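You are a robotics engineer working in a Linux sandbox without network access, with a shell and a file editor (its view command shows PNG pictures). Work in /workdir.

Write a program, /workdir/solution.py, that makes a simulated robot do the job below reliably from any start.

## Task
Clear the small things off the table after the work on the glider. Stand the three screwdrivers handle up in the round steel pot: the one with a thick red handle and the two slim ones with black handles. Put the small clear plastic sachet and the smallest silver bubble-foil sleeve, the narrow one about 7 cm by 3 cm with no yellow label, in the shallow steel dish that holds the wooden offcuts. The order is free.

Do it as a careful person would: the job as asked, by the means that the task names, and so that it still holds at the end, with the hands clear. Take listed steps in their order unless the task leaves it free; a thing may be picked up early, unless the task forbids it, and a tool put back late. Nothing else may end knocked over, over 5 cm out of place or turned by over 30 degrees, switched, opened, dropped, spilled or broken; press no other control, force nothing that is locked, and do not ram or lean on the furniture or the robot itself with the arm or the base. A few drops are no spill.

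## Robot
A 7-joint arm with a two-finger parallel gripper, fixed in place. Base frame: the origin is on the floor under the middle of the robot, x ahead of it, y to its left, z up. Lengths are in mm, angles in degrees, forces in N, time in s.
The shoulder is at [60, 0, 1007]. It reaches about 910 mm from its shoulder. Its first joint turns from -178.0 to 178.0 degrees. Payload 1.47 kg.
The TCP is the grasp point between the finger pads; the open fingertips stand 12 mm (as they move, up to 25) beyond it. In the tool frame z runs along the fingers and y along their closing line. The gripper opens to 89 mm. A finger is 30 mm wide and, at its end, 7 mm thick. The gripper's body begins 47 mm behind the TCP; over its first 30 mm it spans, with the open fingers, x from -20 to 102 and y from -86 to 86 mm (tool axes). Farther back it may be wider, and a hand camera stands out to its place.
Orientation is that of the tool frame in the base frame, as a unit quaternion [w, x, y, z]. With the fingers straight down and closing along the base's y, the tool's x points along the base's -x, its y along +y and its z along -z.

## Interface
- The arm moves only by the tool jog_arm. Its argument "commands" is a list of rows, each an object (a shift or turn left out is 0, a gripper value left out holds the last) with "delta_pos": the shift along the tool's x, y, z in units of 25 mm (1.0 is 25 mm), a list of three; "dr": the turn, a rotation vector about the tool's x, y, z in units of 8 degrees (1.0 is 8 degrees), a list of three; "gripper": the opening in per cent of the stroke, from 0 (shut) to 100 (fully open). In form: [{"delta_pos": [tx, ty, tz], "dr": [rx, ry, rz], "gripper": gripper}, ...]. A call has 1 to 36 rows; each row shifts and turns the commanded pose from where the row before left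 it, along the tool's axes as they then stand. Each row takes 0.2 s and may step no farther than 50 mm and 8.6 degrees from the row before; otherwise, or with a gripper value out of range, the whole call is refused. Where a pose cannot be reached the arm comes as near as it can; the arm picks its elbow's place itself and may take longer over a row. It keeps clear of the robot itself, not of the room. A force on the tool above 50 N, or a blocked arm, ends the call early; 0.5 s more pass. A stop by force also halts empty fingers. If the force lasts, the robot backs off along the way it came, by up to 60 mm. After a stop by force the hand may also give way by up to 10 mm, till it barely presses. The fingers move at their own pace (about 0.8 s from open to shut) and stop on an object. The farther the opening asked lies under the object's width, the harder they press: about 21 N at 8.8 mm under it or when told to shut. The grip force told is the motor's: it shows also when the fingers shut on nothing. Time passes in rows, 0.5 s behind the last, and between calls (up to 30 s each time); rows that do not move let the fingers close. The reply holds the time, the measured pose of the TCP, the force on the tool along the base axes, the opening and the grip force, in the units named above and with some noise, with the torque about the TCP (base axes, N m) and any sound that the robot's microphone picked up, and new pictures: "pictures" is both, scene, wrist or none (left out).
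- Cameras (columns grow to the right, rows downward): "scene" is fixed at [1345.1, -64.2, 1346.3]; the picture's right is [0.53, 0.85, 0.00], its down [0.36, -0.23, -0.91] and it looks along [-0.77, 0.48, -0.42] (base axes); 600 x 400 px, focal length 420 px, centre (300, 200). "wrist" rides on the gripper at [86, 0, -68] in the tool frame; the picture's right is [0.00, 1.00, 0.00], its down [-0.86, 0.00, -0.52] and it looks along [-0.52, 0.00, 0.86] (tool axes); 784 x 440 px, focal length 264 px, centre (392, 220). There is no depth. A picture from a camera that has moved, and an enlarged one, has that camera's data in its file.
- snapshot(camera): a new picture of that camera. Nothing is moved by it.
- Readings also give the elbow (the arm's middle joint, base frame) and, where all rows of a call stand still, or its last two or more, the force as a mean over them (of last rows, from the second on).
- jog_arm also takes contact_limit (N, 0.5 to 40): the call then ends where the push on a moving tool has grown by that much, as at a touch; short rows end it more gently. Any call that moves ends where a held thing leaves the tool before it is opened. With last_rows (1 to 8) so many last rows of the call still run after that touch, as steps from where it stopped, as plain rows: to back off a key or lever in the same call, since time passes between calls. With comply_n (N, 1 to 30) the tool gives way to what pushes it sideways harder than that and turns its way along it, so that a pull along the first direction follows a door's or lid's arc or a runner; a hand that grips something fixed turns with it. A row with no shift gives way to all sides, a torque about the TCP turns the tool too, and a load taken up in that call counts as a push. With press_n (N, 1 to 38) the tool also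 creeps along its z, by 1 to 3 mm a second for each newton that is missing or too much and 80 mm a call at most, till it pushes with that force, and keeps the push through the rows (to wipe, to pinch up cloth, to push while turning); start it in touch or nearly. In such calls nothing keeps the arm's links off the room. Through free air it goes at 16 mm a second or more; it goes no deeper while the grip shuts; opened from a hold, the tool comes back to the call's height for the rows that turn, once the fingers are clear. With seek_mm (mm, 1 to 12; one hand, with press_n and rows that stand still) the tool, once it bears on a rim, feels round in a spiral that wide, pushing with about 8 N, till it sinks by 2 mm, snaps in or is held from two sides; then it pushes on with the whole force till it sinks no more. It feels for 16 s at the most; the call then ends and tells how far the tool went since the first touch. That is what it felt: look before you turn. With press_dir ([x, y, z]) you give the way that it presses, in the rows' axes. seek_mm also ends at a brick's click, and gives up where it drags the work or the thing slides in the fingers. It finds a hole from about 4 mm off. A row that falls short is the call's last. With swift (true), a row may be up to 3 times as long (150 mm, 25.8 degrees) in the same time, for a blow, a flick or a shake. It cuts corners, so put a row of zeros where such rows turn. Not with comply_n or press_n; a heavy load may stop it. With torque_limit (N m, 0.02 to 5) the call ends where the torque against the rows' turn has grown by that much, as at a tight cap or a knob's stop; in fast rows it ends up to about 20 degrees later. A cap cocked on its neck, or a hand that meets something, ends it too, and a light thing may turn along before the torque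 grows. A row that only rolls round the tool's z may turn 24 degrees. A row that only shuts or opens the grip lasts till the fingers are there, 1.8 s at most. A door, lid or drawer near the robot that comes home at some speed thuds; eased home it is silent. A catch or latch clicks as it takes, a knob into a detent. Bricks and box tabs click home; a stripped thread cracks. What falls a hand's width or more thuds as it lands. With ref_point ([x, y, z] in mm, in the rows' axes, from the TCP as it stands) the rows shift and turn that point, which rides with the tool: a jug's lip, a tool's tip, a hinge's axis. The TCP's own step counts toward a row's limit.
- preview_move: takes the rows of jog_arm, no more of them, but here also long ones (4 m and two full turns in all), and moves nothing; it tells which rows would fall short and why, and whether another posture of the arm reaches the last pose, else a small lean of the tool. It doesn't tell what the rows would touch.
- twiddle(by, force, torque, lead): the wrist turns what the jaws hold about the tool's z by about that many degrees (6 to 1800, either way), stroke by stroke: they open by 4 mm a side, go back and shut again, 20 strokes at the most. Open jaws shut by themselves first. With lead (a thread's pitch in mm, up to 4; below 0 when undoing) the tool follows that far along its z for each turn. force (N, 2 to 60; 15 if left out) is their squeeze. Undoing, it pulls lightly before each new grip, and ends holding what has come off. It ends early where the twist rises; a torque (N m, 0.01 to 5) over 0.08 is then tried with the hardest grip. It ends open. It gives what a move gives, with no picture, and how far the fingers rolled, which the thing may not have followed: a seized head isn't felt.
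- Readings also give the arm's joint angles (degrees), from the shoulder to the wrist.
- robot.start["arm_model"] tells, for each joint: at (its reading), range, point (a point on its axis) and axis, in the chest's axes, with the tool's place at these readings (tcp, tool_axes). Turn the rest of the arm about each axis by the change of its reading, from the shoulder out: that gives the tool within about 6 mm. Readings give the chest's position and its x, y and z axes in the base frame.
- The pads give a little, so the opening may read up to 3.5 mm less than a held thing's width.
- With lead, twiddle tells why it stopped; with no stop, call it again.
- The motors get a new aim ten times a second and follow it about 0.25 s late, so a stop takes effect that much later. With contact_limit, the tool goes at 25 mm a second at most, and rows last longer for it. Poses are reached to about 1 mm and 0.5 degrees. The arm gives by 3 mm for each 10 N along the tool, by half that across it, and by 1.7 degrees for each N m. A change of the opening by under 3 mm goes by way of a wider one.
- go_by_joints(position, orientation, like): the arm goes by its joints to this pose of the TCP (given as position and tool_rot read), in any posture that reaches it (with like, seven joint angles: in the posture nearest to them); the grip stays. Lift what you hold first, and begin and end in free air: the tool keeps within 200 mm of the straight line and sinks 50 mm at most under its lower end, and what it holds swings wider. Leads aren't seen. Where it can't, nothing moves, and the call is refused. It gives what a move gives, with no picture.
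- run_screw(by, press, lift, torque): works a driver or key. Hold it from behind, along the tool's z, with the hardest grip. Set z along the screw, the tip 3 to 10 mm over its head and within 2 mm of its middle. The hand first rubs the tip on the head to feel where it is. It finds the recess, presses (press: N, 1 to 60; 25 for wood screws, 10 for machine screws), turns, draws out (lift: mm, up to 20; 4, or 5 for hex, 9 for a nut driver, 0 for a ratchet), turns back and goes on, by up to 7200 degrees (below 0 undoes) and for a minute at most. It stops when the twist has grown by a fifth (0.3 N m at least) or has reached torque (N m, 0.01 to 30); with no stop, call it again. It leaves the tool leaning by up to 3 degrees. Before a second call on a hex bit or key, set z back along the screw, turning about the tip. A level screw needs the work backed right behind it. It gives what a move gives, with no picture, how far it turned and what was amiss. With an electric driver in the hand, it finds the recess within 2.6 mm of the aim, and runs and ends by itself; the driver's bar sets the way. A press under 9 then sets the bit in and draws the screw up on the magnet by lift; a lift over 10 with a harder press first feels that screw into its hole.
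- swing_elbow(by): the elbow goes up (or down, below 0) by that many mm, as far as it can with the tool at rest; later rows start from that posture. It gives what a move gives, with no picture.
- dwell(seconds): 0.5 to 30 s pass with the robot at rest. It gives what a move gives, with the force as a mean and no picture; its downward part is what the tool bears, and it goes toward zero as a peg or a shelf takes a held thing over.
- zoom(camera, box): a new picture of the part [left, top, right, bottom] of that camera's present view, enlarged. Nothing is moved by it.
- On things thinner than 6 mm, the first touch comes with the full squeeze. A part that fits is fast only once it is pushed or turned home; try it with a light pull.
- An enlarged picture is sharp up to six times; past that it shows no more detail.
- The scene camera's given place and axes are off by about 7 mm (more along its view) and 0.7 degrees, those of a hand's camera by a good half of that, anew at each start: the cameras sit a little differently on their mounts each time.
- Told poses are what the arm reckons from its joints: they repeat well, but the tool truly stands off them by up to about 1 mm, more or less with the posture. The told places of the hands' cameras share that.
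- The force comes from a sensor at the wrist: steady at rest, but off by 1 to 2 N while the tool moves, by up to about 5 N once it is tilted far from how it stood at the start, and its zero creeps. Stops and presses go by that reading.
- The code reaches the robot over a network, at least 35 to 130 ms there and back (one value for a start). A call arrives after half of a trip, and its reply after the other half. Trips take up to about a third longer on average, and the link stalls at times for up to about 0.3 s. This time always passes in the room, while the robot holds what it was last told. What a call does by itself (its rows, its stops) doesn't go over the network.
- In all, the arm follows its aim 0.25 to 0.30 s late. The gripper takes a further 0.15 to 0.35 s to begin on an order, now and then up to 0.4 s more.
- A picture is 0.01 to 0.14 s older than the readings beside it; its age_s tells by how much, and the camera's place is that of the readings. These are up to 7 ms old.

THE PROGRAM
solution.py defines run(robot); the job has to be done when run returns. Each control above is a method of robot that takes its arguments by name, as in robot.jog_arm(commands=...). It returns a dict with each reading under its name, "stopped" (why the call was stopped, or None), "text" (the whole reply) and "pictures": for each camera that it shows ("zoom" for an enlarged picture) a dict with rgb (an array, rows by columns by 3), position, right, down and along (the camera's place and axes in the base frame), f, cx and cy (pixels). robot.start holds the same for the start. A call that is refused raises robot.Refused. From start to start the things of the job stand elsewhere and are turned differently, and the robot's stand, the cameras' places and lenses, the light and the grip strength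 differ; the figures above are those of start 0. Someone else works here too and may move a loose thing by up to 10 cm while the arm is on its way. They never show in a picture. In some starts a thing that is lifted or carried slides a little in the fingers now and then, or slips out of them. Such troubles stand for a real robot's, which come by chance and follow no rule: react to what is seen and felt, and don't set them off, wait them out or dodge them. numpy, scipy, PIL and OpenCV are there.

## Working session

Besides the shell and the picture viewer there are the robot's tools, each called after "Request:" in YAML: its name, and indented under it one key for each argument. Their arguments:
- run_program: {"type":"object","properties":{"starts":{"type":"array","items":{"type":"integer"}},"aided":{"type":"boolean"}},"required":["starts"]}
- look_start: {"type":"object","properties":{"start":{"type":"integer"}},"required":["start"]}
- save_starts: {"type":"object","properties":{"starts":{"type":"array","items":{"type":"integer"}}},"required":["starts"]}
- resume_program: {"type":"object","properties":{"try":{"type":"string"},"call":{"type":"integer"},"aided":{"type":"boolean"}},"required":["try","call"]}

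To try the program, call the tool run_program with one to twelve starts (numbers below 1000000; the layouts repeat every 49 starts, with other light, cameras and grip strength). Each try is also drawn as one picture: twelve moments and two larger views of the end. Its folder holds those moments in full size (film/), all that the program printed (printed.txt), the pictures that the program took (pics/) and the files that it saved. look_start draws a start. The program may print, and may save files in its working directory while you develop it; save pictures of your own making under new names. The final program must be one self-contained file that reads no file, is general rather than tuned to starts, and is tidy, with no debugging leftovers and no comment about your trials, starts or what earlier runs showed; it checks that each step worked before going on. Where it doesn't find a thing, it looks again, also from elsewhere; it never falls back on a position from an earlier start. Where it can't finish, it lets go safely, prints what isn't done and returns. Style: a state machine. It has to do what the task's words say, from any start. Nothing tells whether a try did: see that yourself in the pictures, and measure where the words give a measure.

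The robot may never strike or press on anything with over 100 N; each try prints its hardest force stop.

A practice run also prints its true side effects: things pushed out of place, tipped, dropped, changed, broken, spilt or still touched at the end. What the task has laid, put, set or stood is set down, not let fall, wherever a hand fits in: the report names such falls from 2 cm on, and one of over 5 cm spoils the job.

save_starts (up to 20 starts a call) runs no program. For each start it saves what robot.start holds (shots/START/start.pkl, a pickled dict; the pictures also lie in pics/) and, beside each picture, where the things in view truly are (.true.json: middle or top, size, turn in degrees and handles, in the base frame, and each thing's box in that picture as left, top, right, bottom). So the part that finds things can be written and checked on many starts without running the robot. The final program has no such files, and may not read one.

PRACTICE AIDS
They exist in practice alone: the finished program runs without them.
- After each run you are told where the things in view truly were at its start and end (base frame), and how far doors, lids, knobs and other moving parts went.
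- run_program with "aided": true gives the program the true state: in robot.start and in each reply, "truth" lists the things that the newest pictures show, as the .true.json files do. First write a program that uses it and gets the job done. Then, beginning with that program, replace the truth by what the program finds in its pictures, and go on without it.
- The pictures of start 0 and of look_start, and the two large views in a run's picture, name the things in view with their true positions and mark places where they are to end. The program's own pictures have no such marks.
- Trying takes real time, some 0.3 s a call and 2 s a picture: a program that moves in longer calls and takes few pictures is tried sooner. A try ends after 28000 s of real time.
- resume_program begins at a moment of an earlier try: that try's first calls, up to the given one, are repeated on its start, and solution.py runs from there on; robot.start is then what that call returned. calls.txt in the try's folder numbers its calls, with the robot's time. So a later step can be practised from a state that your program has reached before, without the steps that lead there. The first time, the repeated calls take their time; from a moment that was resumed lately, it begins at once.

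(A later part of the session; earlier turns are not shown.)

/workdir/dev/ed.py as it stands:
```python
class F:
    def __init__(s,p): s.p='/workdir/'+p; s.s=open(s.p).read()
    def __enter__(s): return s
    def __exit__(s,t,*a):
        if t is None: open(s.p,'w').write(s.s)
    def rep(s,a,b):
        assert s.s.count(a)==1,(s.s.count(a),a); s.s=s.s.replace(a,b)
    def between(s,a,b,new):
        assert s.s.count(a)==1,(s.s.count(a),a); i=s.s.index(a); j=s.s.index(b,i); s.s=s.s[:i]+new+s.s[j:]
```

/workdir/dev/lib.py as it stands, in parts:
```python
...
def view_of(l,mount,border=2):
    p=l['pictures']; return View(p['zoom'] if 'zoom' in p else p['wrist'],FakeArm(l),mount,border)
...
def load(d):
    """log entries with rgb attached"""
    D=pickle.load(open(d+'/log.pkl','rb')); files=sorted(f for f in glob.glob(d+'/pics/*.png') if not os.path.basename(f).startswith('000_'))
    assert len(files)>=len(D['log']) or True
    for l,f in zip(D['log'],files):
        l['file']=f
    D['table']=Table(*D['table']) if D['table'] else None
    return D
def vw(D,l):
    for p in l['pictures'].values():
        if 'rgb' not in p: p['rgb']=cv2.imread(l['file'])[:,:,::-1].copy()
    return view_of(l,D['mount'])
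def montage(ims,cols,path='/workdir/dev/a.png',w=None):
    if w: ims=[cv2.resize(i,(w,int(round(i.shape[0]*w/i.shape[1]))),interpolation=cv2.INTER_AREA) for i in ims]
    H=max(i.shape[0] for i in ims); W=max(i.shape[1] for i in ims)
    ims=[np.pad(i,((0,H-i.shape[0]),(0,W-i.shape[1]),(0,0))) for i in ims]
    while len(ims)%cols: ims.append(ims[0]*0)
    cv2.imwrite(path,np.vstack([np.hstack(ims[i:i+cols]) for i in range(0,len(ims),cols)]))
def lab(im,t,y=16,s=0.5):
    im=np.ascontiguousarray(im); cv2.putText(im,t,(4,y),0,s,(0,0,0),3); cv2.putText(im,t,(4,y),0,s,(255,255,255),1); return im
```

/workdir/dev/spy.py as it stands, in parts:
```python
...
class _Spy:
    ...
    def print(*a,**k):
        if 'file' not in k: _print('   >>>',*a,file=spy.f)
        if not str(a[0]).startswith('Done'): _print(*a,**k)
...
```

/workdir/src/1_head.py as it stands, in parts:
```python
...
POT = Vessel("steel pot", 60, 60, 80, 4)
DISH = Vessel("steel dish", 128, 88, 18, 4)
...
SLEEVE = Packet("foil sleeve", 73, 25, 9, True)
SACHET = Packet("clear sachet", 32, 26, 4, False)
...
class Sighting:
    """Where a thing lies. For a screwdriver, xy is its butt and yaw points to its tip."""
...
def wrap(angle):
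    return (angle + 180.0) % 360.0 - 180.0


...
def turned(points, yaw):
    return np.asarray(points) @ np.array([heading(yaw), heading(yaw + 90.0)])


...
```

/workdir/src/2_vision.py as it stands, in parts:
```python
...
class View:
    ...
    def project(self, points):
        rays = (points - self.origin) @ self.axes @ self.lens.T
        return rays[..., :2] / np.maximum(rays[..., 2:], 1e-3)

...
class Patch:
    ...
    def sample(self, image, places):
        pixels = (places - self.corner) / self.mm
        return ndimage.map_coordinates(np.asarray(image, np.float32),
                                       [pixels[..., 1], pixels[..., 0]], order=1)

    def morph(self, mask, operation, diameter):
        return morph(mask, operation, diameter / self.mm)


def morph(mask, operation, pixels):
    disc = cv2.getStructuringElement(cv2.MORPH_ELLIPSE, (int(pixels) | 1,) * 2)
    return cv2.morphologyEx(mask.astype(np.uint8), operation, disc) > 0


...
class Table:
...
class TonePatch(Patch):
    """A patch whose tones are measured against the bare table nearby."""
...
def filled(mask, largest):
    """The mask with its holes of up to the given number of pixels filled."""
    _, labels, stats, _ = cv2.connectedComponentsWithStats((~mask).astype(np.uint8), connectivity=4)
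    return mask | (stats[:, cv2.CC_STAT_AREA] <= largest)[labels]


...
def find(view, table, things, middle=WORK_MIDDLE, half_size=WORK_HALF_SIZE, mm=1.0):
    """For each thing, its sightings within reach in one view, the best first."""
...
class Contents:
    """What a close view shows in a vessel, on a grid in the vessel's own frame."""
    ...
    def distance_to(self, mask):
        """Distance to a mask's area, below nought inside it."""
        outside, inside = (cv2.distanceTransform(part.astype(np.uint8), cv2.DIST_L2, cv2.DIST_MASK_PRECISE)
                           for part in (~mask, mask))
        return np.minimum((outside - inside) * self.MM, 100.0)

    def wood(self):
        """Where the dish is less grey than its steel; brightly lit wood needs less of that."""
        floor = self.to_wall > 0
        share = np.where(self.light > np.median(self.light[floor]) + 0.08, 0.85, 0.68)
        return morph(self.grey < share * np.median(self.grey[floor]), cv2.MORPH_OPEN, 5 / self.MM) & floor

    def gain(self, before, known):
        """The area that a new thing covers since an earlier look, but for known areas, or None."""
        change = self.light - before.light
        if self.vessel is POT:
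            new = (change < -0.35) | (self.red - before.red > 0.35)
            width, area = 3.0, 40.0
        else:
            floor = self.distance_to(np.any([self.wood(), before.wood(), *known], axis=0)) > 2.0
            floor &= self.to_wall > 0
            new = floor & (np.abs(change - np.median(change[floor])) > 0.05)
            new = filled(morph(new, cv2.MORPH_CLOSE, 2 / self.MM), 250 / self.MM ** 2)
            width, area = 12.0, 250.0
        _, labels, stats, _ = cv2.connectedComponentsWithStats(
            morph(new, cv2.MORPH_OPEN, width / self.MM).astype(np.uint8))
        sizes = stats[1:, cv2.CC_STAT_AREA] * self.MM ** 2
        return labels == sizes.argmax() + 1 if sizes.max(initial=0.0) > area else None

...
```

```bash
cd /workdir; cat src/6_job.py
```

```text
# ------------------------------------------------------------------- the job

# Places to look over the table from: radius, azimuth, twist and tilt.
SURVEYS = (
    ((400, -55, -30, 30), (330, -40, -110, 0), (450, -20, 10, 35), (330, 10, 0, 25),
     (450, 35, -10, 35), (330, 50, 110, 0), (400, 65, 30, 30), (320, 85, -10, 15)),
    ((450, -70, 0, 35), (470, -40, 0, 40), (300, -30, 0, 10), (470, -8, 0, 40), (300, 15, 0, 10),
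     (470, 22, 0, 40), (470, 52, 0, 40), (300, 60, 0, 10), (450, 85, 0, 35)))
SURVEY_Z = SHOULDER[2] + 110.0
TRAVEL_OPENING = 60.0
WRIST_RADIUS = 570.0
PACKET_SQUEEZE = 6.0
MOST_TRIES = 20
MOST_MISSES = 8


class State(Enum):
    SURVEY = auto()
    CHOOSE = auto()
    LOCATE = auto()
    APPROACH = auto()
    GRASP = auto()
    TURN = auto()
    STAND = auto()
    LAY = auto()
    VERIFY = auto()
    RECOVER = auto()
    FINISH = auto()
    END = auto()


def vessel_for(thing):
    return POT if isinstance(thing, Driver) else DISH


class Job:
    """The state machine. Each state is a method that returns the next state."""

    def __init__(self, robot):
        self.robot = robot
        self.arm = Arm(robot)
        self.mount = np.zeros(6)
        self.table = self.space = None
        self.leads, self.places = {}, {}
        self.contents, self.former_contents = {}, {}
        self.lifted, self.done = set(), {}
        self.tries, self.misses = Counter(), Counter()
        self.surveys = self.recoveries = 0
        self.thing = self.hold = self.grasp_pose = self.pot_side = None
        self.must_turn = False

    def run(self):
        state = State.SURVEY
        while state is not State.END:
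            try:
                state = getattr(self, state.name.lower())()
            except (Setback, self.robot.Refused) as setback:
                print(f"{state.name.lower()}: {setback}")
                state = State.END if state is State.FINISH else State.RECOVER
        for thing in ORDER:
            place = f"in the {vessel_for(thing).name}"
            print(f"Done: the {thing.name} is {place}." if thing in self.done else
                  f"Not done: the {thing.name} was not seen {place}.")

    # ---- moving

    def arrange(self, without=()):
        """Takes all that lies on the table, but for the given things, as obstacles."""
        standing = [thing.length + POT.floor for thing in self.done if isinstance(thing, Driver)]
        self.space.arrange(self.places, without, max(standing, default=0.0))

    def routes(self, goal, upright):
        """Ever higher routes to a goal that keep away from the arm's foot."""
        here = self.arm.pose
        for rise in (None, 0.0, 35.0, 70.0, 110.0, 160.0, 220.0):
            start, end = here.copy(), goal.copy()
            for pose in (start, end) if rise is not None else ():
                climb = max(here[2], goal[2]) + rise - pose[2]
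                radius, azimuth = polar(pose)
                inward = np.clip(radius - WRIST_RADIUS, 0.0, climb / 2)
                pose[:3] += np.r_[-inward * heading(azimuth), climb]
            halfway = (start + end) / 2
            radius, azimuth = polar(halfway)
            least = min(320.0, (polar(start)[0] + polar(end)[0]) / 2)
            halfway[:2] += heading(azimuth) * max(least - radius, 0.0)
            if upright:
                halfway = polar_pose(420.0, azimuth, halfway[2], 0.0, 0.0)
                yield [start, np.r_[halfway[:3], start[3], 0.0], np.r_[halfway[:3], end[3], 0.0],
                       end, goal]
            else:
                yield [start, halfway, end, goal]

    def is_clear(self, route):
        opening = self.hold.opening if self.hold else TRAVEL_OPENING
        gaps = self.space.clearance(subdivide([self.arm.pose, self.arm.pose, *route], 12.0, 5.0),
                                    opening, self.hold, with_table=True)
        return gaps.min() >= min(20.0, gaps[0] - 1.0, gaps[-1] - 1.0)

    def travel(self, choices):
        """Goes to the first pose of the first choice whose poses can all be reached.

        Each choice is a list of poses; the chosen one is returned.
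        """
        for upright, choice in itertools.product((False, True), choices[:24]):
            for goal in self.arm.windings(choice[0]):
                onward = [pose + goal - choice[0] for pose in choice[1:]]
                route = next(filter(self.is_clear, self.routes(goal, upright)), None)
                if route is not None and self.arm.reaches(route + onward):
                    self.arm.follow(route, opening=None if self.hold else TRAVEL_OPENING)
                    return choice
        return None

    def rest(self):
        """Raises the empty hand into free air and straightens the arm there."""
        radius, azimuth = polar(self.arm.position)
        twist = wrap(self.arm.pose[3] - azimuth)
        if self.space and self.arm.position[2] < SURVEY_Z - 40.0:
            self.arrange()
            if not self.travel([[polar_pose(400.0, azimuth, SURVEY_Z, twist * share, tilt)]
                                for share in (1.0, 0.5) for tilt in (0.0, self.arm.pose[4])]):
                self.arm.shift(UP * (SURVEY_Z - 40.0 - self.arm.position[2]), 25.0)
        if self.arm.is_twisted() or self.space is None:
            self.arm.untwist(polar_pose(min(radius, 400.0), azimuth, SURVEY_Z + 30.0, 0.0, 0.0))

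    # ---- looking

    def view(self):
        return View(self.arm.picture(), self.arm, self.mount, 2.0 if self.table else 8.0)

    def close_view(self, wide, xy, height, half):
        """An enlarged view of a square round a place, from where a wide view was just taken."""
        pixels = wide.project(np.r_[xy, self.table.z + height] + lattice([-half, half], [-half, half], [0]))
        size = np.array(wide.rgb.shape[1::-1])
        low = np.clip(pixels.min(axis=0), 0, size - 80)
        high = np.clip(pixels.max(axis=0), low + 80, size)
        return View(self.arm.picture([int(n) for n in (*low, *high)]), self.arm, self.mount)

    def go_over(self, xy, twist=0.0):
        """Brings the camera over a place."""
        radius, azimuth = polar(xy)
        self.arrange()
        if not self.travel([[polar_pose(np.clip(radius - 80.0, 280.0, 560.0) - back, azimuth,
                                        self.table.z + height, twist, 25.0 if radius > 300 else 10.0)]
                            for height, back in ((215.0, 0.0), (250.0, 50.0))]):
            raise Setback("no way to a place to look from")

    def inspect(self, thing, xy, twist=0.0):
        """Looks closely for a thing at or near a place; notes and returns where it is, or None."""
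        for _ in range(2):
            self.go_over(xy, twist)
            wide = self.view()
            self.space.carve(wide)
            found = find(wide, self.table, [thing], xy, 260.0, 0.7)[thing]
            if not found:
                return None
            aimed, xy = xy, middle_of(thing, found[0])
            if np.linalg.norm(xy - aimed) < 40.0:
                break
        half = 0.7 * thing.length if isinstance(thing, Driver) else 0.5 * thing.length + 25.0
        close = self.close_view(wide, xy, thing.height if thing is POT else 0.0, half)
        found = find(close, self.table, [thing], xy, half + 20.0, 0.5)[thing]
        if not found or found[0].score < 0.45 or not found[0].sure:
            return None
        sighting = self.places[thing] = found[0]
        if isinstance(thing, Vessel):
            if thing in self.former_contents:
                yaw = self.former_contents[thing].sighting.yaw
                sighting.yaw = yaw + wrap(2 * (sighting.yaw - yaw)) / 2
            self.contents[thing] = Contents(close, self.table, thing, sighting)
            self.former_contents.setdefault(thing, self.contents[thing])
        return sighting

    def seek(self, thing):
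        """Inspects the thing's last known place, then the other places where it may be."""
        last = [self.places[thing]] if thing in self.places else []
        others = [lead for lead in self.leads[thing][:3]
                  if all(apart(thing, lead, known) > 100.0 for known in last)]
        for lead, twist in [(lead, twist) for lead in last for twist in (0.0, 70.0)] + [
                (lead, 0.0) for lead in others]:
            if self.inspect(thing, middle_of(thing, lead), twist):
                return True
        self.places.pop(thing, None)
        print(f"The {thing.name} is not where it was seen; looking again.")
        return False

    # ---- planning

    def approach_opening(self):
        return self.thing.width + (20.0 if isinstance(self.thing, Driver) else 16.0)

    def grasp_choices(self, grasps):
        """Hover and grasp poses for grasps (cost, pose) that have room, the cheapest first."""
        ranked = []
        for cost, pose in grasps:
            back = 20.0 * np.sign(pose[4])
            hover = shifted(pose, np.r_[-back * heading(pose[3]), 55.0])
            radius, azimuth = polar(pose)
            joint, forearm = wrist_of(pose)
            if (polar(joint[0])[0] > max(WRIST_RADIUS, radius + 1.0)
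                    or np.linalg.norm(forearm[0] - SHOULDER) > 642.0):
                continue
            gap = min(self.space.clearance(np.linspace(hover, pose, 5), self.approach_opening()).min(),
                      self.space.clearance(hover, TRAVEL_OPENING)[0])
            if gap > 2.0:
                cost += max(15.0 - gap, 0.0) + max(abs(wrap(pose[3] - azimuth)) - 100.0, 0.0) / 10
                ranked.append((cost, [hover, pose]))
        return [choice for _, choice in sorted(ranked, key=lambda item: item[0])]

    def on_table(self, xy, yaw, tilt):
        """The pose in which the nearly shut fingertips rest on the table at a place."""
        corner = [-PAD_HALF_WIDTH * np.sign(tilt), 0.0, fingertip_z(0.0)]
        return pose_with(corner, np.r_[xy, self.table.z], yaw, tilt)

    def end_grasps(self, sighting):
        """Slanted grasps at the handle's end, with which the screwdriver can be stood up."""
        xy = sighting.xy + heading(sighting.yaw) * self.thing.grip_at
        return [(abs(tilt - 39.0) / 3, self.on_table(xy, sighting.yaw, tilt))
                for tilt in (30.0, 35.0, 40.0, 46.0)]

    def middle_grasps(self, sighting):
        """Any grasps of the handle that serve to lay the screwdriver elsewhere."""
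        return [(abs(tilt) / 4 + abs(skew) / 2 + abs(slide) / 5 + flip / 90,
                 self.on_table(sighting.xy + heading(sighting.yaw) * (self.thing.balance_at + slide),
                               sighting.yaw + flip + skew, tilt))
                for flip in (0.0, 180.0) for tilt in (0.0, 15.0, 30.0, 42.0, -15.0)
                for skew in (0.0, -20.0, 20.0, -35.0, 35.0) for slide in (0.0, -25.0, 15.0)]

    def packet_grasps(self, sighting):
        """Upright grasps: a long packet near its widest place, a stubby one either way."""
        ways, best = (0.0, 180.0, 90.0, 270.0), 0.0
        if self.thing.length > 2 * self.thing.width:
            along, across = sighting.outline.T
            ways, best = ways[:2], 0.35 * (along[across.argmin()] + along[across.argmax()])
        return [(abs(slide) + 12.0 * (way % 180.0 > 0),
                 self.on_table(sighting.xy + heading(sighting.yaw) * best
                               + heading(sighting.yaw + way) * slide, sighting.yaw + way, 0.0))
                for way in ways for slide in np.array([0.0, -0.1, 0.1, -0.25, 0.25]) * self.thing.length]

    def free_spots(self):
        """Poses above and on bare table where the held thing would lie handily, the best first."""
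        here, hold = self.arm.pose, self.hold
        tilt = self.grasp_pose[4]
        level = axes_of([0.0, 0.0, 0.0, 0.0, tilt])
        offset, turn = (level @ hold.origin)[:2], bearing(level @ hold.axis)
        ranked = []
        for radius, swing, twist in lattice([400, 450, 500, 550], np.arange(-36, 37, 6),
                                            [-100, -75, -50, -20, 20, 50, 75, 100]):
            pose = polar_pose(radius, polar(here)[1] + swing, self.grasp_pose[2], twist - turn, tilt)
            lying = Sighting(pose[:2] + turned(offset, pose[3]), pose[3] + turn, 1.0)
            points = body_points(hold.thing, lying) + UP * self.table.z
            poses = [pose] + ([self.end_grasps(lying)[2][1]] if isinstance(hold.thing, Driver) else [])
            room = min(self.space.obstacles.query(points)[0].min() - 15.0,
                       self.space.inside(points[0]) - 30.0, self.space.inside(points[-1]) - 30.0,
                       self.space.clearance(np.array(poses), TRAVEL_OPENING).min())
            if room > 10.0 and max(polar(joint)[0] for joint in wrist_of(poses)[0]) < WRIST_RADIUS:
                spin = abs(self.arm.windings(pose)[0][3] - here[3])
                ranked.append((np.linalg.norm(pose[:2] - here[:2]) + spin + abs(abs(twist) - 75.0)
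                               + 4 * max(40.0 - room, 0.0), pose))
        return [[shifted(pose, UP * 25.0), pose] for _, pose in sorted(ranked, key=lambda r: r[0])]

    # ---- states

    def survey(self):
        """Looks over the whole table; the first time, also calibrates the camera."""
        stations = SURVEYS[self.surveys % len(SURVEYS)]
        self.surveys += 1
        self.rest()
        views = []
        for radius, azimuth, twist, tilt in stations[::1 if self.arm.position[1] < 0 else -1]:
            goal = self.arm.windings(polar_pose(radius, azimuth, SURVEY_Z, twist, tilt))[0]
            if self.arm.reaches([goal]):
                self.arm.follow([goal], 40.0, TRAVEL_OPENING)
                views.append(self.view())
        if len(views) < 3:
            raise Setback("too few places to look from")
        if self.table is None:
            self.mount, self.table = calibrate(views) or (self.mount, None)
        if self.table is None:
            raise Setback("the table was not made out")
        things = [thing for thing in (*ORDER, POT, DISH) if thing not in self.done]
        found = [find(view, self.table, things) for view in views]
        self.leads = {thing: vote(thing, [s for part in found for s in part[thing]])
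                      for thing in things}
        self.places = {thing: leads[0] for thing, leads in self.leads.items() if leads}
        self.space = Space(views, self.table)
        return State.CHOOSE

    def choose(self):
        self.recoveries = 0
        if self.space is None:
            return State.SURVEY if self.surveys < 3 else State.FINISH
        waiting = [thing for thing in ORDER if thing not in self.done
                   and self.tries[thing] < MOST_TRIES and self.misses[thing] < MOST_MISSES]
        if not waiting:
            return State.FINISH
        self.thing = min(waiting, key=lambda thing: self.misses[thing] // 4)
        self.tries[self.thing] += 1
        self.misses[self.thing] += 1
        return State.SURVEY if self.misses[self.thing] % 4 == 3 else State.LOCATE

    def locate(self):
        if self.arm.is_twisted():
            self.rest()
        vessel = vessel_for(self.thing)
        if not (vessel in self.places and vessel in self.contents or self.seek(vessel)):
            return State.SURVEY
        if self.seek(self.thing):
            return State.APPROACH
        return State.VERIFY if self.thing in self.lifted else State.SURVEY

    def approach(self):
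        """Chooses a grasp, hovers over it and makes sure that the thing still lies there."""
        thing, sighting = self.thing, self.places[self.thing]
        self.arrange(without=[thing])
        is_driver = isinstance(thing, Driver)
        choice = self.travel(self.grasp_choices(
            self.end_grasps(sighting) if is_driver else self.packet_grasps(sighting)))
        self.must_turn = is_driver and not choice
        if self.must_turn:
            choice = self.travel(self.grasp_choices(self.middle_grasps(sighting)))
        if not choice:
            raise Setback(f"no way to grasp the {thing.name}")
        self.grasp_pose = choice[1]
        view, middle = self.view(), middle_of(thing, sighting)
        for seen in find(view, self.table, [thing], middle, 110.0, 0.5)[thing]:
            if apart(thing, seen, sighting) < 6.0:
                self.grasp_pose[:2] += middle_of(thing, seen) - middle
                sighting.xy = sighting.xy + middle_of(thing, seen) - middle
        self.check_place(view, thing)
        return State.GRASP

    def check_place(self, view, thing):
        if not still_there(view, self.table, thing, self.places[thing]):
            self.contents.pop(thing, None)
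            raise Setback(f"the {thing.name} no longer shows in its place")

    def grasp(self):
        """Feels for the table, shuts the fingers just above it and lifts the thing."""
        arm, thing, pose = self.arm, self.thing, self.grasp_pose
        sighting = self.places[thing]
        arm.grip(self.approach_opening())
        arm.move(shifted(pose, UP * 22.0))
        if not (arm.feel(shifted(pose, UP * 4.0), 4.0) or arm.feel(shifted(pose, UP * -8.0), 0.8)):
            raise Setback("the table was not felt")
        if arm.position[2] > pose[2] + 5.0:
            raise Setback("the fingers came down on something")
        arm.shift(UP * (0.6 + fingertip_z(thing.width) - fingertip_z(arm.opening)))
        self.check_place(self.view(), thing)
        hold = Hold(thing, sighting, self.table, arm)
        arm.grip(0.0 if isinstance(thing, Driver) else hold.opening - PACKET_SQUEEZE)
        if abs(arm.opening - hold.opening) > 0.45 * hold.opening or arm.reading["grip_force"] < 2.0:
            raise Setback(f"the {thing.name} is not between the fingers")
        self.hold, hold.opening, self.grasp_pose = hold, arm.opening, arm.pose
        self.lifted.add(thing)
        self.misses[thing] = 0
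        del self.places[thing]
        arm.shift(UP * 30.0, 8.0)
        self.check_hold()
        if self.must_turn:
            return State.TURN
        return State.STAND if isinstance(thing, Driver) else State.LAY

    def holds(self):
        return (self.hold is not None and self.arm.opening > 0.55 * self.hold.opening
                and self.arm.reading["grip_force"] > 1.5)

    def check_hold(self):
        if not self.holds():
            raise Setback(f"the {self.thing.name} slipped out")

    def set_down(self):
        """Lays the held thing on a free part of the table and lets go."""
        self.arrange()
        choice = self.travel(self.free_spots())
        if not choice:
            raise Setback(f"no free place for the {self.thing.name}")
        arm = self.arm
        if not arm.feel(shifted(choice[1], UP * 4.0), 4.0):
            arm.feel(shifted(choice[1], UP * -5.0), 0.8)
        self.check_hold()
        self.places[self.thing] = self.hold.sighting(arm)
        self.hold = None
        arm.grip(self.approach_opening())
        arm.shift(UP * 45.0)

    def turn(self):
        """Lays an awkwardly placed screwdriver so that its handle's end can be grasped."""
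        self.set_down()
        return State.CHOOSE

    def pot_poses(self, yaw):
        """Poses with the screwdriver upright: beside the pot, over it and on its floor."""
        pot, hold = self.places[POT], self.hold
        tilt = bearing(hold.axis[[0, 2]]) - 90.0
        standing = [thing.length for thing in self.done if isinstance(thing, Driver)]
        top = max(standing, default=POT.height) + 25.0
        slot = turned([5.0, (5.0, -5.0, 0.0)[len(standing)]], yaw)
        return [pose_with(hold.tip(), np.r_[pot.xy + offset, self.table.z + height], yaw, tilt)
                for offset, height in ((60.0 * heading(yaw), top), (slot, top), (slot, POT.floor))]

    def stand(self):
        """Lowers the screwdriver tip first on to the pot's floor and lets it lean on the rim."""
        arm, hold = self.arm, self.hold
        self.arrange()
        azimuth = polar(self.places[POT].xy)[1]
        ranked = []
        for twist in (-140, -125, -110, -95, -80, 80, 95, 110, 125, 140):
            poses = self.pot_poses(azimuth + twist)
            cost = abs(abs(twist) - 105) + abs(arm.windings(poses[0])[0][3] - arm.pose[3]) / 8
            if self.pot_side is not None:
                cost += abs(wrap(azimuth + twist - self.pot_side)) / 2
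            ranked.append((cost, poses))
        self.arrange(without=[POT])
        choices = [poses for _, poses in sorted(ranked, key=lambda item: item[0])
                   if self.space.clearance(np.array(poses), 40.0, hold).min() > 10.0]
        self.arrange()
        choice = self.travel(choices)
        if not choice:
            raise Setback("no way to the pot")
        self.check_hold()
        _, over, down = choice
        yaw = down[3]
        arm.move(over, 15.0)
        if arm.feel(shifted(down, UP * (POT.height - 20.0)), 5.0):
            raise Setback("the tip touched something above the pot")
        self.check_place(self.view(), POT)
        floor = down[:3] + axes_of(down) @ hold.tip()
        lean = 10.0 if self.thing.width < 12.0 else 4.0
        for height, tilt, step in ((12.0, 0.0, 4.0), (9.0, lean, 3.0), (-15.0, lean, 1.0)):
            touched = arm.feel(pose_with(hold.tip(), floor + UP * height, yaw, down[4] + tilt), step)
            if touched:
                break
        self.check_hold()
        if not touched or (arm.position + arm.axes @ hold.tip() - floor)[2] > 18.0:
            raise Setback("the tip does not rest on the pot's floor")
        if not passes_rim(self.view(), self.table, self.thing, self.places[POT].xy, yaw):
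            raise Setback("the handle does not pass through the pot's mouth")
        self.hold, self.pot_side = None, yaw
        arm.grip(hold.opening + 14.0)
        arm.shift(-60.0 * arm.axes[:, 2], 8.0)
        return State.VERIFY

    def lay(self):
        """Lowers the packet over free floor of the dish until it touches, and lets go."""
        arm, hold = self.arm, self.hold
        self.arrange()
        ranked = []
        for cost, xy, yaw in self.contents[DISH].spots(hold, self.areas_in(DISH)):
            pose = np.r_[xy, self.grasp_pose[2] + DISH.floor, yaw, 0.0]
            spin = abs(arm.windings(pose)[0][3] - arm.pose[3])
            twist = abs(wrap(yaw - polar(pose)[1]))
            ranked.append((cost + spin / 200 + max(twist - 150.0, 0.0) / 10, pose))
        choice = self.travel([[shifted(pose, UP * 30.0), pose]
                              for _, pose in sorted(ranked, key=lambda item: item[0])])
        if not choice:
            raise Setback("no way to the dish")
        self.check_hold()
        self.check_place(self.view(), DISH)
        if not arm.feel(shifted(choice[1], UP * 18.0), 4.0):
            arm.feel(shifted(choice[1], UP * -5.0), 1.0)
        self.check_hold()
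        self.check_place(self.view(), DISH)
        arm.shift(UP * 0.5)
        self.hold = None
        arm.grip(arm.opening + 4.0)
        arm.shift(UP * 40.0, 5.0)
        return State.VERIFY

    def areas_in(self, vessel):
        return [area for thing, area in self.done.items() if vessel_for(thing) is vessel]

    def verify(self):
        """Looks into the vessel: the thing is done once it shows there."""
        vessel = vessel_for(self.thing)
        if self.seek(vessel):
            area = self.contents[vessel].gain(self.former_contents[vessel], self.areas_in(vessel))
            if area is not None:
                self.done[self.thing] = area
                self.former_contents[vessel] = self.contents[vessel]
                return State.CHOOSE
        print(f"The {self.thing.name} does not show in the {vessel.name}; looking for it.")
        return State.SURVEY

    def recover(self):
        """After a setback: gets clear, and sets down what is still held."""
        arm = self.arm
        self.recoveries += 1
        if self.recoveries > 3:
            return State.FINISH
        if self.holds():
            arm.shift(UP * (100.0 if isinstance(self.thing, Driver) else 30.0))
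            self.set_down()
            return State.CHOOSE
        if self.hold:
            self.places[self.thing] = self.hold.sighting(arm)
            self.hold = None
        if self.thing:
            arm.grip(max(arm.opening, self.approach_opening()))
        arm.shift(UP * 40.0)
        return State.CHOOSE

    def finish(self):
        """Lowers what is still held until it touches, lets go and takes the hand away."""
        arm = self.arm
        if self.holds():
            arm.feel(shifted(arm.pose, UP * (self.grasp_pose[2] - arm.position[2])), 2.0)
            self.hold = None
            arm.grip(self.approach_opening())
            arm.shift(UP * 50.0)
        self.hold = None
        self.rest()
        return State.END


def run(robot):
    Job(robot).run()
```

```bash
cd /workdir; cat dev/spy.py dev/lib.py dev/df.py dev/ev2.py dev/pk.py dev/m.py; ls runs | tail -30
```

```text
# ======== development logging
import pickle as _pk, sys as _sys, traceback as _tb
_TN={'hex driver':HEX_DRIVER,'precision screwdriver':FINE_DRIVER,'flat screwdriver':RED_DRIVER,'padded propeller sleeve':SLEEVE,'small spares sachet':SACHET,'brush pot':POT,'parts dish':DISH}
def _v(a,n=0): return '['+' '.join(f'{x:.{n}f}' for x in a)+']'
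class _Spy:
    def __init__(s,robot):
        s._r=robot; s.start=robot.start; s.Refused=robot.Refused; s.log=[]; s.last=robot.start; s.job=None; s.f=open('trace.txt','w'); s.n=0; s.arm=Arm(robot); s.T={}
    def true(s,r):
        j=s.job; o=''
        for t in r.get('truth') or []:
            th=_TN.get(t['name'])
            if th is None: continue
            c=np.array(t['centre'])
            if j.hold and th is j.hold.thing:
                d=s.arm.axes.T@(c-s.arm.position); m=j.hold.origin+(j.hold.axis*th.length/2 if isinstance(th,Driver) else 0)
                el=np.degrees(np.arcsin(np.clip(abs((s.arm.axes@j.hold.axis)[2]),0,1)))
                o+=f" HELD {_v(d-m)} tilt {t.get('tilt')}/{el:.0f}"
            elif t['name'] in s.T and np.linalg.norm(c-s.T[t['name']])>3: o+=f" MOVED {t['name']} {_v(c-s.T[t['name']])} tilt {t.get('tilt')}"
            s.T[t['name']]=c
        return o
    def __getattr__(s,name):
        fn=getattr(s._r,name)
        def call(**k):
            s.n+=1
            st='>'.join(f.name for f in _tb.extract_stack()[:-1] if f.name not in('run','jog','<module>','follow','picture','<listcomp>','<genexpr>') and f.filename==call.__code__.co_filename)
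            r=fn(**k); j=s.job
            if 'position' in r:
                s.last=s.arm.reading=r; snd=[l for l in r['text'].split('\n') if 'sound' in l or 'heard' in l]
                stop=(r['stopped'] or ''); stop='TOUCH' if 'as much as was asked' in stop else stop[:140]
                print(s.n,f"t{r['time']:.0f}",st,_v(s.arm.pose,1),'o',r['opening'],'g',r['grip_force'],'F',_v(r['force'],1),'q',_v(r['joint angles']),stop,snd or '',s.true(r),file=s.f)
            elif name=='preview_move':
                if 'short' in r['text']: print(s.n,'  preview',r['text'][18:130],file=s.f)
            else:
                e=dict(r,at=s.last['position'],rot=s.last['tool_rot'],opening=s.last['opening'],where=st,n=s.n,thing=j.thing.name if j.thing else None,
                  hold=None if not j.hold else {k:v for k,v in vars(j.hold).items() if k!='thing'},done=[t.name for t in j.done],places={t.name:(p.xy.copy(),p.yaw) for t,p in j.places.items()},outline=getattr(j.places.get(j.thing),'outline',None))
                e=_pk.loads(_pk.dumps(e))
                for p in e['pictures'].values(): del p['rgb']
                s.log.append(e)
                print(s.n,'  PIC',st,s.true(r),file=s.f)
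            s.f.flush()
            return r
        return call
_print=print
def run(robot):
    global print
    spy=_Spy(robot); job=spy.job=Job(spy)
    def print(*a,**k):
        if 'file' not in k: _print('   >>>',*a,file=spy.f)
        if not str(a[0]).startswith('Done'): _print(*a,**k)
    try: job.run()
    finally:
        _pk.dump(dict(log=spy.log,mount=job.mount,table=job.table and (job.table.z,job.table.tone),clutter=job.space and job.space.obstacles.data-[0,0,job.table.z],edge=job.space and job.space.edge),open('log.pkl','wb'))
import sys,glob,pickle,time,os
sys.path.insert(0,'/workdir/dev')
exec(''.join(open(f).read() for f in sorted(glob.glob('/workdir/src/[0-9]_*.py'))))
np.set_printoptions(suppress=True,linewidth=200,precision=1)
NAMES={'hex driver':HEX_DRIVER,'precision screwdriver':FINE_DRIVER,'flat screwdriver':RED_DRIVER,'padded propeller sleeve':SLEEVE,'small spares sachet':SACHET,'brush pot':POT,'parts dish':DISH}
class FakeArm:
    def __init__(s,l):
        s.position=np.array(l['at']); w,x,y,z=l['rot']; s.axes=Rotation.from_quat([x,y,z,w]).as_matrix(); s.opening=l.get('opening',l.get('open',88.8))
def view_of(l,mount,border=2):
    p=l['pictures']; return View(p['zoom'] if 'zoom' in p else p['wrist'],FakeArm(l),mount,border)
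def err(thing,s,t):
    c=s.xy+(heading(s.yaw)*thing.length/2 if isinstance(thing,Driver) else 0)
    return np.linalg.norm(c-t['centre'][:2])
import json
def load(d):
    """log entries with rgb attached"""
    D=pickle.load(open(d+'/log.pkl','rb')); files=sorted(f for f in glob.glob(d+'/pics/*.png') if not os.path.basename(f).startswith('000_'))
    assert len(files)>=len(D['log']) or True
    for l,f in zip(D['log'],files):
        l['file']=f
    D['table']=Table(*D['table']) if D['table'] else None
    return D
def vw(D,l):
    for p in l['pictures'].values():
        if 'rgb' not in p: p['rgb']=cv2.imread(l['file'])[:,:,::-1].copy()
    return view_of(l,D['mount'])
def montage(ims,cols,path='/workdir/dev/a.png',w=None):
    if w: ims=[cv2.resize(i,(w,int(round(i.shape[0]*w/i.shape[1]))),interpolation=cv2.INTER_AREA) for i in ims]
    H=max(i.shape[0] for i in ims); W=max(i.shape[1] for i in ims)
    ims=[np.pad(i,((0,H-i.shape[0]),(0,W-i.shape[1]),(0,0))) for i in ims]
    while len(ims)%cols: ims.append(ims[0]*0)
    cv2.imwrite(path,np.vstack([np.hstack(ims[i:i+cols]) for i in range(0,len(ims),cols)]))
def lab(im,t,y=16,s=0.5):
    im=np.ascontiguousarray(im); cv2.putText(im,t,(4,y),0,s,(0,0,0),3); cv2.putText(im,t,(4,y),0,s,(255,255,255),1); return im
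from lib import *
ims=[]
for d in sorted(glob.glob('../runs/00[78]*')):
    D=load(d); L=D['log']; P=[]
    for l in L:
        if 'close' in l['where'] and l['thing'] in(SLEEVE.name,SACHET.name) and 'finish' not in l['where']:
            v=vw(D,l); f=find(v,D['table'],[DISH],l['places'][DISH.name][0],109,0.5)[DISH]
            if f and abs(v.project(np.r_[f[0].xy,800])[0]-392)<40:
                s=f[0]; p=TonePatch(v,D['table'],8,s.xy,95.,0.5)
                loc=lattice(np.arange(-44,44.1,.5),np.arange(-64,64.1,.5))[:,::-1].reshape(177,257,2)
                pl=s.xy+turned(loc,s.yaw); P.append((np.dstack([p.sample(p.rgb[...,k],pl) for k in(2,1,0)]),p.sample(p.light,pl),p.sample(p.grey,pl)))
    g=lambda a:cv2.cvtColor(np.clip(128+(a-np.median(a))*800,0,255).astype('u1'),8)
    ims+=[P[3][0].astype('u1'),g(P[1][1]-P[0][1]),g(P[2][1]-P[1][1]),g(P[3][1]-P[2][1]),g(P[3][2]-P[2][2])]
montage(ims,5)
import sys,glob,re
for d in sorted(glob.glob('/workdir/runs/'+sys.argv[1]),key=lambda d:(d.split('_start')[0],int(d.split('start')[-1]))):
    print('==',d.split('/')[-1]); last=None
    for l in open(d+'/trace.txt'):
        w=l.split(); m=re.search(r'HELD \[(.*?)\] tilt (\S+)/(\S+)',l); head=' '.join(w[:3])
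        if m:
            v=[float(x) for x in m.group(1).split()]+[(float(m.group(2))-float(m.group(3))+30)%60-30]
            if max(abs(a-b) for a,b in zip(v,last or [0]*4))>3.5: print('  ',head,m.group(0),re.findall(r' o \S+ g \S+',l)); last=v
        elif 'grasp' in l: last=None
        if 'MOVED' in l and ('stand>' not in l and 'verify' not in l and 'lay>' not in l or 'brush' in l or 'parts dish' in l): print('  ',head,l[l.index('MOVED'):].strip())
        if ('sound' in l or 'heard' in l or 'stopped' in l) and '>>>' not in l and 'left the tool' not in l: print('  ',head,l[l.rfind(']',0,150):].strip()[:150])
        if '>>>' in l and '>>> Done' not in l and 'stopped' not in l: print(l.rstrip()[:150])
from lib import *
# pk.py cols width run:n,n ...
ims=[]
for a in sys.argv[3:]:
    r,ns=a.split(':'); D=load('/workdir/runs/'+r.replace('s','_start'))
    for n in ns.split(','):
        l=min(D['log'],key=lambda l:abs(l['n']-int(n)-.1)); ims.append(lab(cv2.imread(l['file']),f"{r} #{l['n']} {l['where'][-25:]}",26,0.8))
montage(ims,int(sys.argv[1]),w=int(sys.argv[2]))
from lib import *
# m.py run regex cols width
import re
ims=[]
for d in sorted(glob.glob('/workdir/runs/'+sys.argv[1])):
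    D=load(d)
    for l in D['log']:
        if re.search(sys.argv[2],f"{l['n']} {l['where']} {l['thing']}"):
            ims.append(lab(cv2.imread(l['file']),f"{d.split('start')[-1]} #{l['n']} {l['where'][-25:]}",26,0.9))
print(len(ims)); montage(ims,int(sys.argv[3]),w=int(sys.argv[4]))
006_start28
006_start3
006_start33
006_start34
006_start6
006_start67
006_start7
007_start0
008_start1
008_start2
008_start3
008_start4
008_start5
008_start6
008_start7
008_start8
009_start10
009_start11
009_start12
009_start18
009_start25
009_start9
010_start11
010_start12
010_start19
010_start21
010_start29
010_start31
010_start32
010_start34
```

```bash
cd /workdir/dev; cat > dg.py <<'EOF'
from lib import *
# collects dish Contents of all runs into a cache
out=[]
for d in sorted(glob.glob('../runs/00[789]*')+glob.glob('../runs/01*')):
    D=load(d); L=D['log']; seq=[]; yaw0=None
    for l in L:
        if 'close' in l['where'] and l['thing'] in(SLEEVE.name,SACHET.name) and DISH.name in l['places']:
            v=vw(D,l); f=find(v,D['table'],[DISH],l['places'][DISH.name][0],109,0.5)[DISH]
            if f and abs(v.project(np.r_[f[0].xy,800])[0]-v.rgb.shape[1]/2)<40:
                s=f[0]
                if yaw0 is not None: s.yaw=yaw0+wrap(2*(s.yaw-yaw0))/2
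                yaw0=s.yaw
                ins={}
                for t in l.get('truth') or []:
                    if t['name'] in('padded propeller sleeve','small spares sachet'):
                        loc=turned(np.array(t['centre'][:2])-s.xy,-s.yaw)
                        if abs(loc[0])<64 and abs(loc[1])<44: ins[t['name']]=loc
                seq.append(dict(l={k:l[k] for k in('at','rot','opening','pictures','n','where','thing')},xy=s.xy,yaw=s.yaw,ins=ins))
    out.append(dict(run=d.split('/')[-1],mount=D['mount'],table=(D['table'].z,D['table'].tone),seq=seq))
    print(out[-1]['run'],[(e['l']['n'],len(e['ins'])) for e in seq])
pickle.dump(out,open('dishes.pkl','wb'))
EOF
python3 dg.py
```

```text
007_start0 [(188, 0), (216, 1), (220, 1), (248, 2)]
008_start1 [(118, 0), (146, 1), (150, 1), (178, 2)]
008_start2 [(166, 0), (194, 1), (198, 1), (226, 2)]
008_start3 [(142, 0), (170, 1), (174, 1), (202, 2)]
008_start4 [(157, 0), (185, 1), (189, 1), (217, 2)]
008_start5 [(144, 0), (172, 1), (176, 1), (204, 2)]
008_start6 [(142, 0), (170, 1), (177, 1), (205, 2)]
008_start7 [(162, 0), (190, 1), (194, 1), (222, 2)]
008_start8 [(182, 0), (210, 1), (214, 1), (242, 2)]
009_start10 [(147, 0), (175, 1), (203, 2)]
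009_start11 [(187, 0), (215, 1)]
009_start12 [(172, 0), (200, 1)]
009_start18 [(151, 0), (179, 1), (207, 2)]
009_start25 [(129, 0), (157, 1), (185, 2)]
009_start9 [(177, 0), (205, 1), (233, 2)]
010_start11 [(153, 0), (181, 1), (209, 2), (248, 2)]
010_start12 [(184, 0), (212, 1), (243, 2)]
010_start19 [(169, 0), (197, 1), (225, 2), (258, 2), (294, 2), (351, 2)]
010_start21 [(123, 0), (151, 1), (179, 2)]
010_start29 [(167, 0), (195, 1), (223, 2)]
010_start31 [(174, 0), (202, 1), (233, 2)]
010_start32 [(147, 0), (175, 1), (203, 2)]
010_start34 [(147, 0), (175, 1), (203, 2)]
```

```bash
cd /workdir/dev; cat > dg2.py <<'EOF'
from lib import *
R=pickle.load(open('dishes.pkl','rb'))
ims=[]
for r in R:
    if not re.search(sys.argv[1],r['run']) if (re:=__import__('re')) else 0: continue
    T=Table(*r['table']); C=[Contents(view_of(e['l'],r['mount']),T,DISH,Sighting(e['xy'],e['yaw'],1)) for e in r['seq']]
    i=[k for k,e in enumerate(r['seq']) if len(e['ins'])==2]
    if not i: continue
    a,b=C[i[0]-1],C[i[0]]; e=r['seq'][i[0]]
    p=TonePatch(view_of(e['l'],r['mount']),T,15,e['xy'],100.,.5)
    local = np.dstack(np.meshgrid(*(np.arange(-half, half, .5) for half in a.half_size))); pl=e['xy']+turned(local,e['yaw'])
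    rgb=np.dstack([p.sample(p.rgb[...,k],pl) for k in(2,1,0)]).astype('u1')
    c=tuple(((e['ins']['small spares sachet']+a.half_size)*2).astype(int).tolist()); rgb=np.ascontiguousarray(rgb); cv2.circle(rgb,c,2,(0,0,255),-1)
    g=lambda x:cv2.cvtColor(np.clip(128+(x-np.median(x[a.to_wall>0]))*1000,0,255).astype('u1'),8)
    ims+=[lab(rgb,r['run']),g(b.light-a.light),g(b.grey-a.grey)]
montage(ims,6)
EOF
sed -i 's/if not re.search(sys.argv\[1\],r\[.run.\]) if (re:=__import__(.re.)) else 0: continue/if not __import__("re").search(sys.argv[1],r["run"]): continue/' dg2.py; python3 dg2.py '009|010'
```

```text
(no output)
```

View /workdir/dev/a.png

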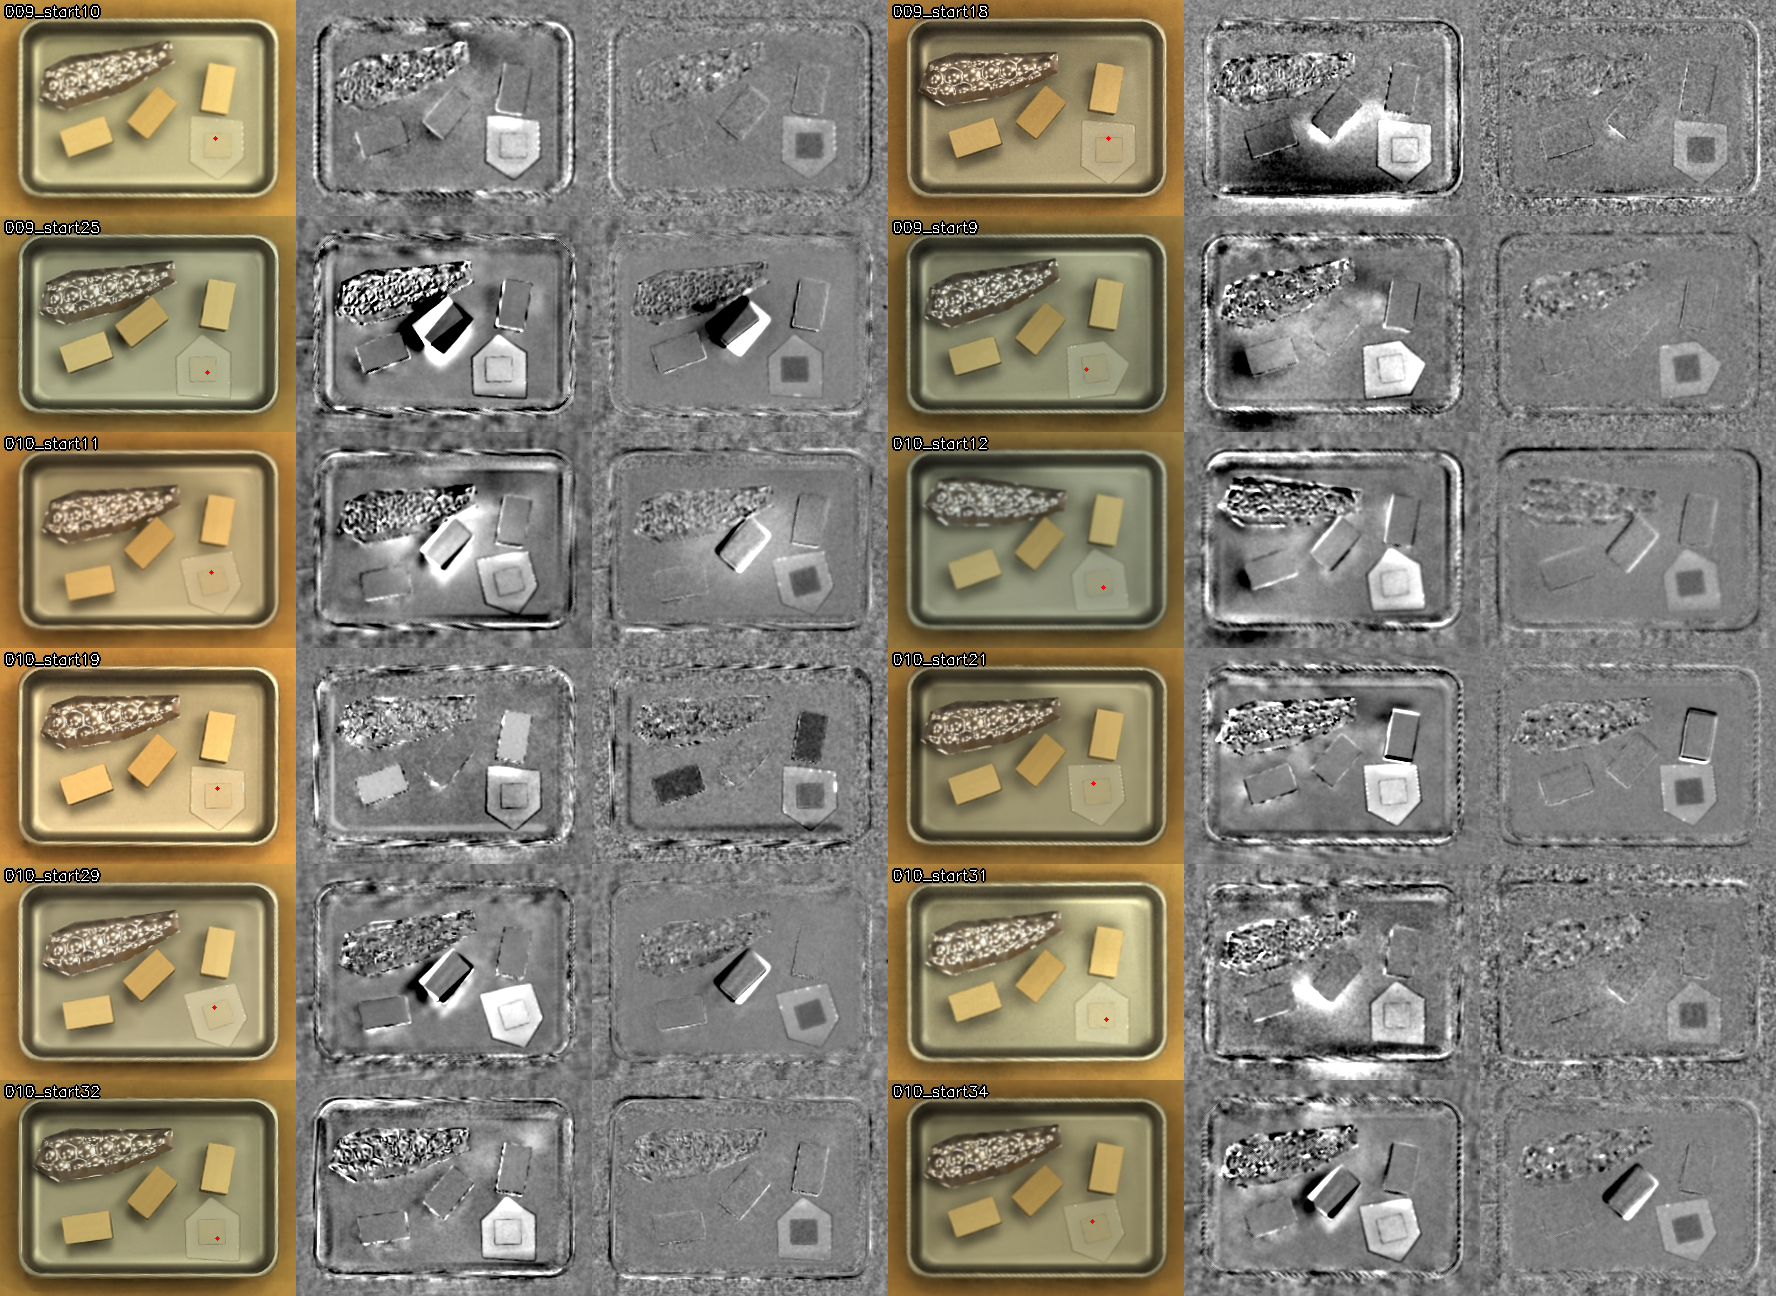

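```bash
cd /workdir/dev; cat > dg3.py <<'EOF'
from lib import *
R=pickle.load(open('dishes.pkl','rb'))
def area(b,a,known,thr,w,k,blank=None):
    change=b.light-a.light+k*(b.grey-a.grey)
    floor = b.distance_to(np.any([b.wood(), a.wood(), *known], axis=0)) > 2.0
    floor &= b.to_wall > 0
    new = floor & (np.abs(change - np.median(change[floor])) > thr)
    if blank is not None:
        yy,xx=np.indices(new.shape); new&=np.hypot(xx*.5-b.half_size[0]-blank[0],yy*.5-b.half_size[1]-blank[1])>22
    new = filled(morph(new, cv2.MORPH_CLOSE, 4), 1000)
    _, labels, stats, _ = cv2.connectedComponentsWithStats(morph(new, cv2.MORPH_OPEN, w*2).astype(np.uint8))
    s=stats[1:,4]*.25
    return (s.max(),labels==s.argmax()+1) if len(s) else (0,new&False)
opts=[(0.05,12,0),(0.04,12,0.5),(0.05,12,1),(0.04,12,1),(0.04,15,1),(0.035,15,1)]
print(opts)
for r in R:
    T=Table(*r['table']); C=[Contents(view_of(e['l'],r['mount']),T,DISH,Sighting(e['xy'],e['yaw'],1)) for e in r['seq']]
    n=[len(e['ins']) for e in r['seq']]; o=''
    for op in opts:
        s,known=area(C[1],C[0],[],*op)
        i2=[k for k in range(len(n)) if n[k]==2]
        pos=[area(C[k],C[1],[known],*op)[0] for k in i2]
        neg=[area(C[k],C[1],[known],*op,blank=r['seq'][k]['ins'].get('small spares sachet'))[0] for k in range(2,len(n))]
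        o+=f" | {s:4.0f} {min(pos,default=-1):4.0f} {max(neg,default=0):3.0f}"
    print(r['run'].ljust(12),o)
EOF
python3 dg3.py
```

```text
[(0.05, 12, 0), (0.04, 12, 0.5), (0.05, 12, 1), (0.04, 12, 1), (0.04, 15, 1), (0.035, 15, 1)]
007_start0    | 1717  693   0 | 2045  714 136 | 1581  665   0 | 1700  686 141 | 1657  671   0 | 1791  713   0
008_start1    | 2059  939   0 | 2119  990   0 | 2129  963   0 | 2241 1031   0 | 2089  972   0 | 2189 1025   0
008_start2    | 1832  857   0 | 1860  937   0 | 1792  927   0 | 1850  948   0 | 1748  921   0 | 1768  943   0
008_start3    | 1520    0   0 | 1532  762 144 | 1500    0   0 | 1522  774 147 | 1496  742   0 | 1505  842 372
008_start4    | 1914  648   0 | 1958  689   0 | 1858  680   0 | 1932  708   0 | 1912  698   0 | 1954  706   0
008_start5    | 1777  272   0 | 1809  873 168 | 1734  822 156 | 1786  886 172 | 1575  850 190 | 1592  893 196
008_start6    | 1511  594   0 | 1530  646   0 | 1507  640   0 | 1526  665   0 | 1493  655   0 | 1502  669   0
008_start7    | 1792  673   0 | 1820  718   0 | 1674  706   0 | 1754  721   0 | 1722  706   0 | 1788  711   0
008_start8    | 1750  658   0 | 1801  689   0 | 1704  683   0 | 1770  693   0 | 1719  681   0 | 1757  689   0
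009_start10   | 2099  626   0 | 2166  676   0 | 2073  666   0 | 2156  706   0 | 2145  684   0 | 2228  691   0
009_start11   | 1864   -1   0 | 1907   -1   0 | 1818   -1   0 | 1883   -1   0 | 1866   -1   0 | 1897   -1   0
009_start12   | 1986   -1   0 | 2041   -1   0 | 1963   -1   0 | 2067   -1   0 | 2030   -1   0 | 2097   -1   0
009_start18   | 1862  766 581 | 1912 1042 796 | 1817  990 700 | 1915 1079 804 | 1860 1012 406 | 2446 1022 422
009_start25   | 1963  726   0 | 2033  745   0 | 1961  738   0 | 2026  747   0 | 2014  731   0 | 2043  734   0
009_start9    | 1942  689   0 | 2019  733 166 | 1909  715   0 | 2037  744 170 | 2007  738   0 | 2071  758   0
010_start11   | 1898    0   0 | 1972  945 306 | 1921  945 202 | 1980  989 313 | 1836  922   0 | 1862  972 287
010_start12   | 2013  603   0 | 2075  722   0 | 1978  680   0 | 2064  726   0 | 2030  713   0 | 2082  750   0
010_start19   | 2098    0   0 | 2143  736   0 | 2070  735   0 | 2123  741   0 | 2113  734   0 | 2170  737   0
010_start21   | 2001  650   0 | 2073  689   0 | 1984  677   0 | 2054  698   0 | 2017  690   0 | 2096  705   0
010_start29   | 1987  674   0 | 2050  713   0 | 1963  707   0 | 2039  730   0 | 2026  714   0 | 2066  720   0
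010_start31   | 2058  733   0 | 2211  790   0 | 2036  764   0 | 2252  800 159 | 2242  779   0 | 2308  790   0
010_start32   | 2039  747   0 | 2346  772   0 | 2023  765   0 | 2086  783   0 | 2075  763   0 | 2491  775   0
010_start34   | 2118  678   0 | 2162  720   0 | 1978  704   0 | 2073  727   0 | 2052  714   0 | 2156  727   0
```

```bash
cd /workdir; cat > /tmp/e.py <<'EOF'
import sys; sys.path.insert(0,'dev')
from ed import F
with F('src/2_vision.py') as f:
    f.rep('''        change = self.light - before.light
        if self.vessel is POT:
            new = (change < -0.35) | (self.red - before.red > 0.35)
            width, area = 3.0, 40.0
        else:
''','''        if self.vessel is POT:
            new = (self.light - before.light < -0.35) | (self.red - before.red > 0.35)
            width, area = 3.0, 40.0
        else:
            change = self.light + self.grey - before.light - before.grey
''')
    f.rep('''np.median(change[floor])) > 0.05)''','''np.median(change[floor])) > 0.04)''')
    f.rep('width, area = 12.0, 250.0','width, area = 15.0, 450.0')
EOF
python3 /tmp/e.py; ls runs/010_start21 runs/010_start21/film; cd dev; python3 m.py '010*' 'verify.*close.*red' 4 400
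```

```text
runs/010_start21:
calls.txt
film
film.png
log.pkl
pics
printed.txt
solution.py
trace.txt

runs/010_start21/film:
00_0s.png
01_17s.png
02_43s.png
03_54s.png
04_74s.png
05_96s.png
06_120s.png
07_148s.png
08_178s.png
09_202s.png
10_240s.png
11_276s.png
8
```

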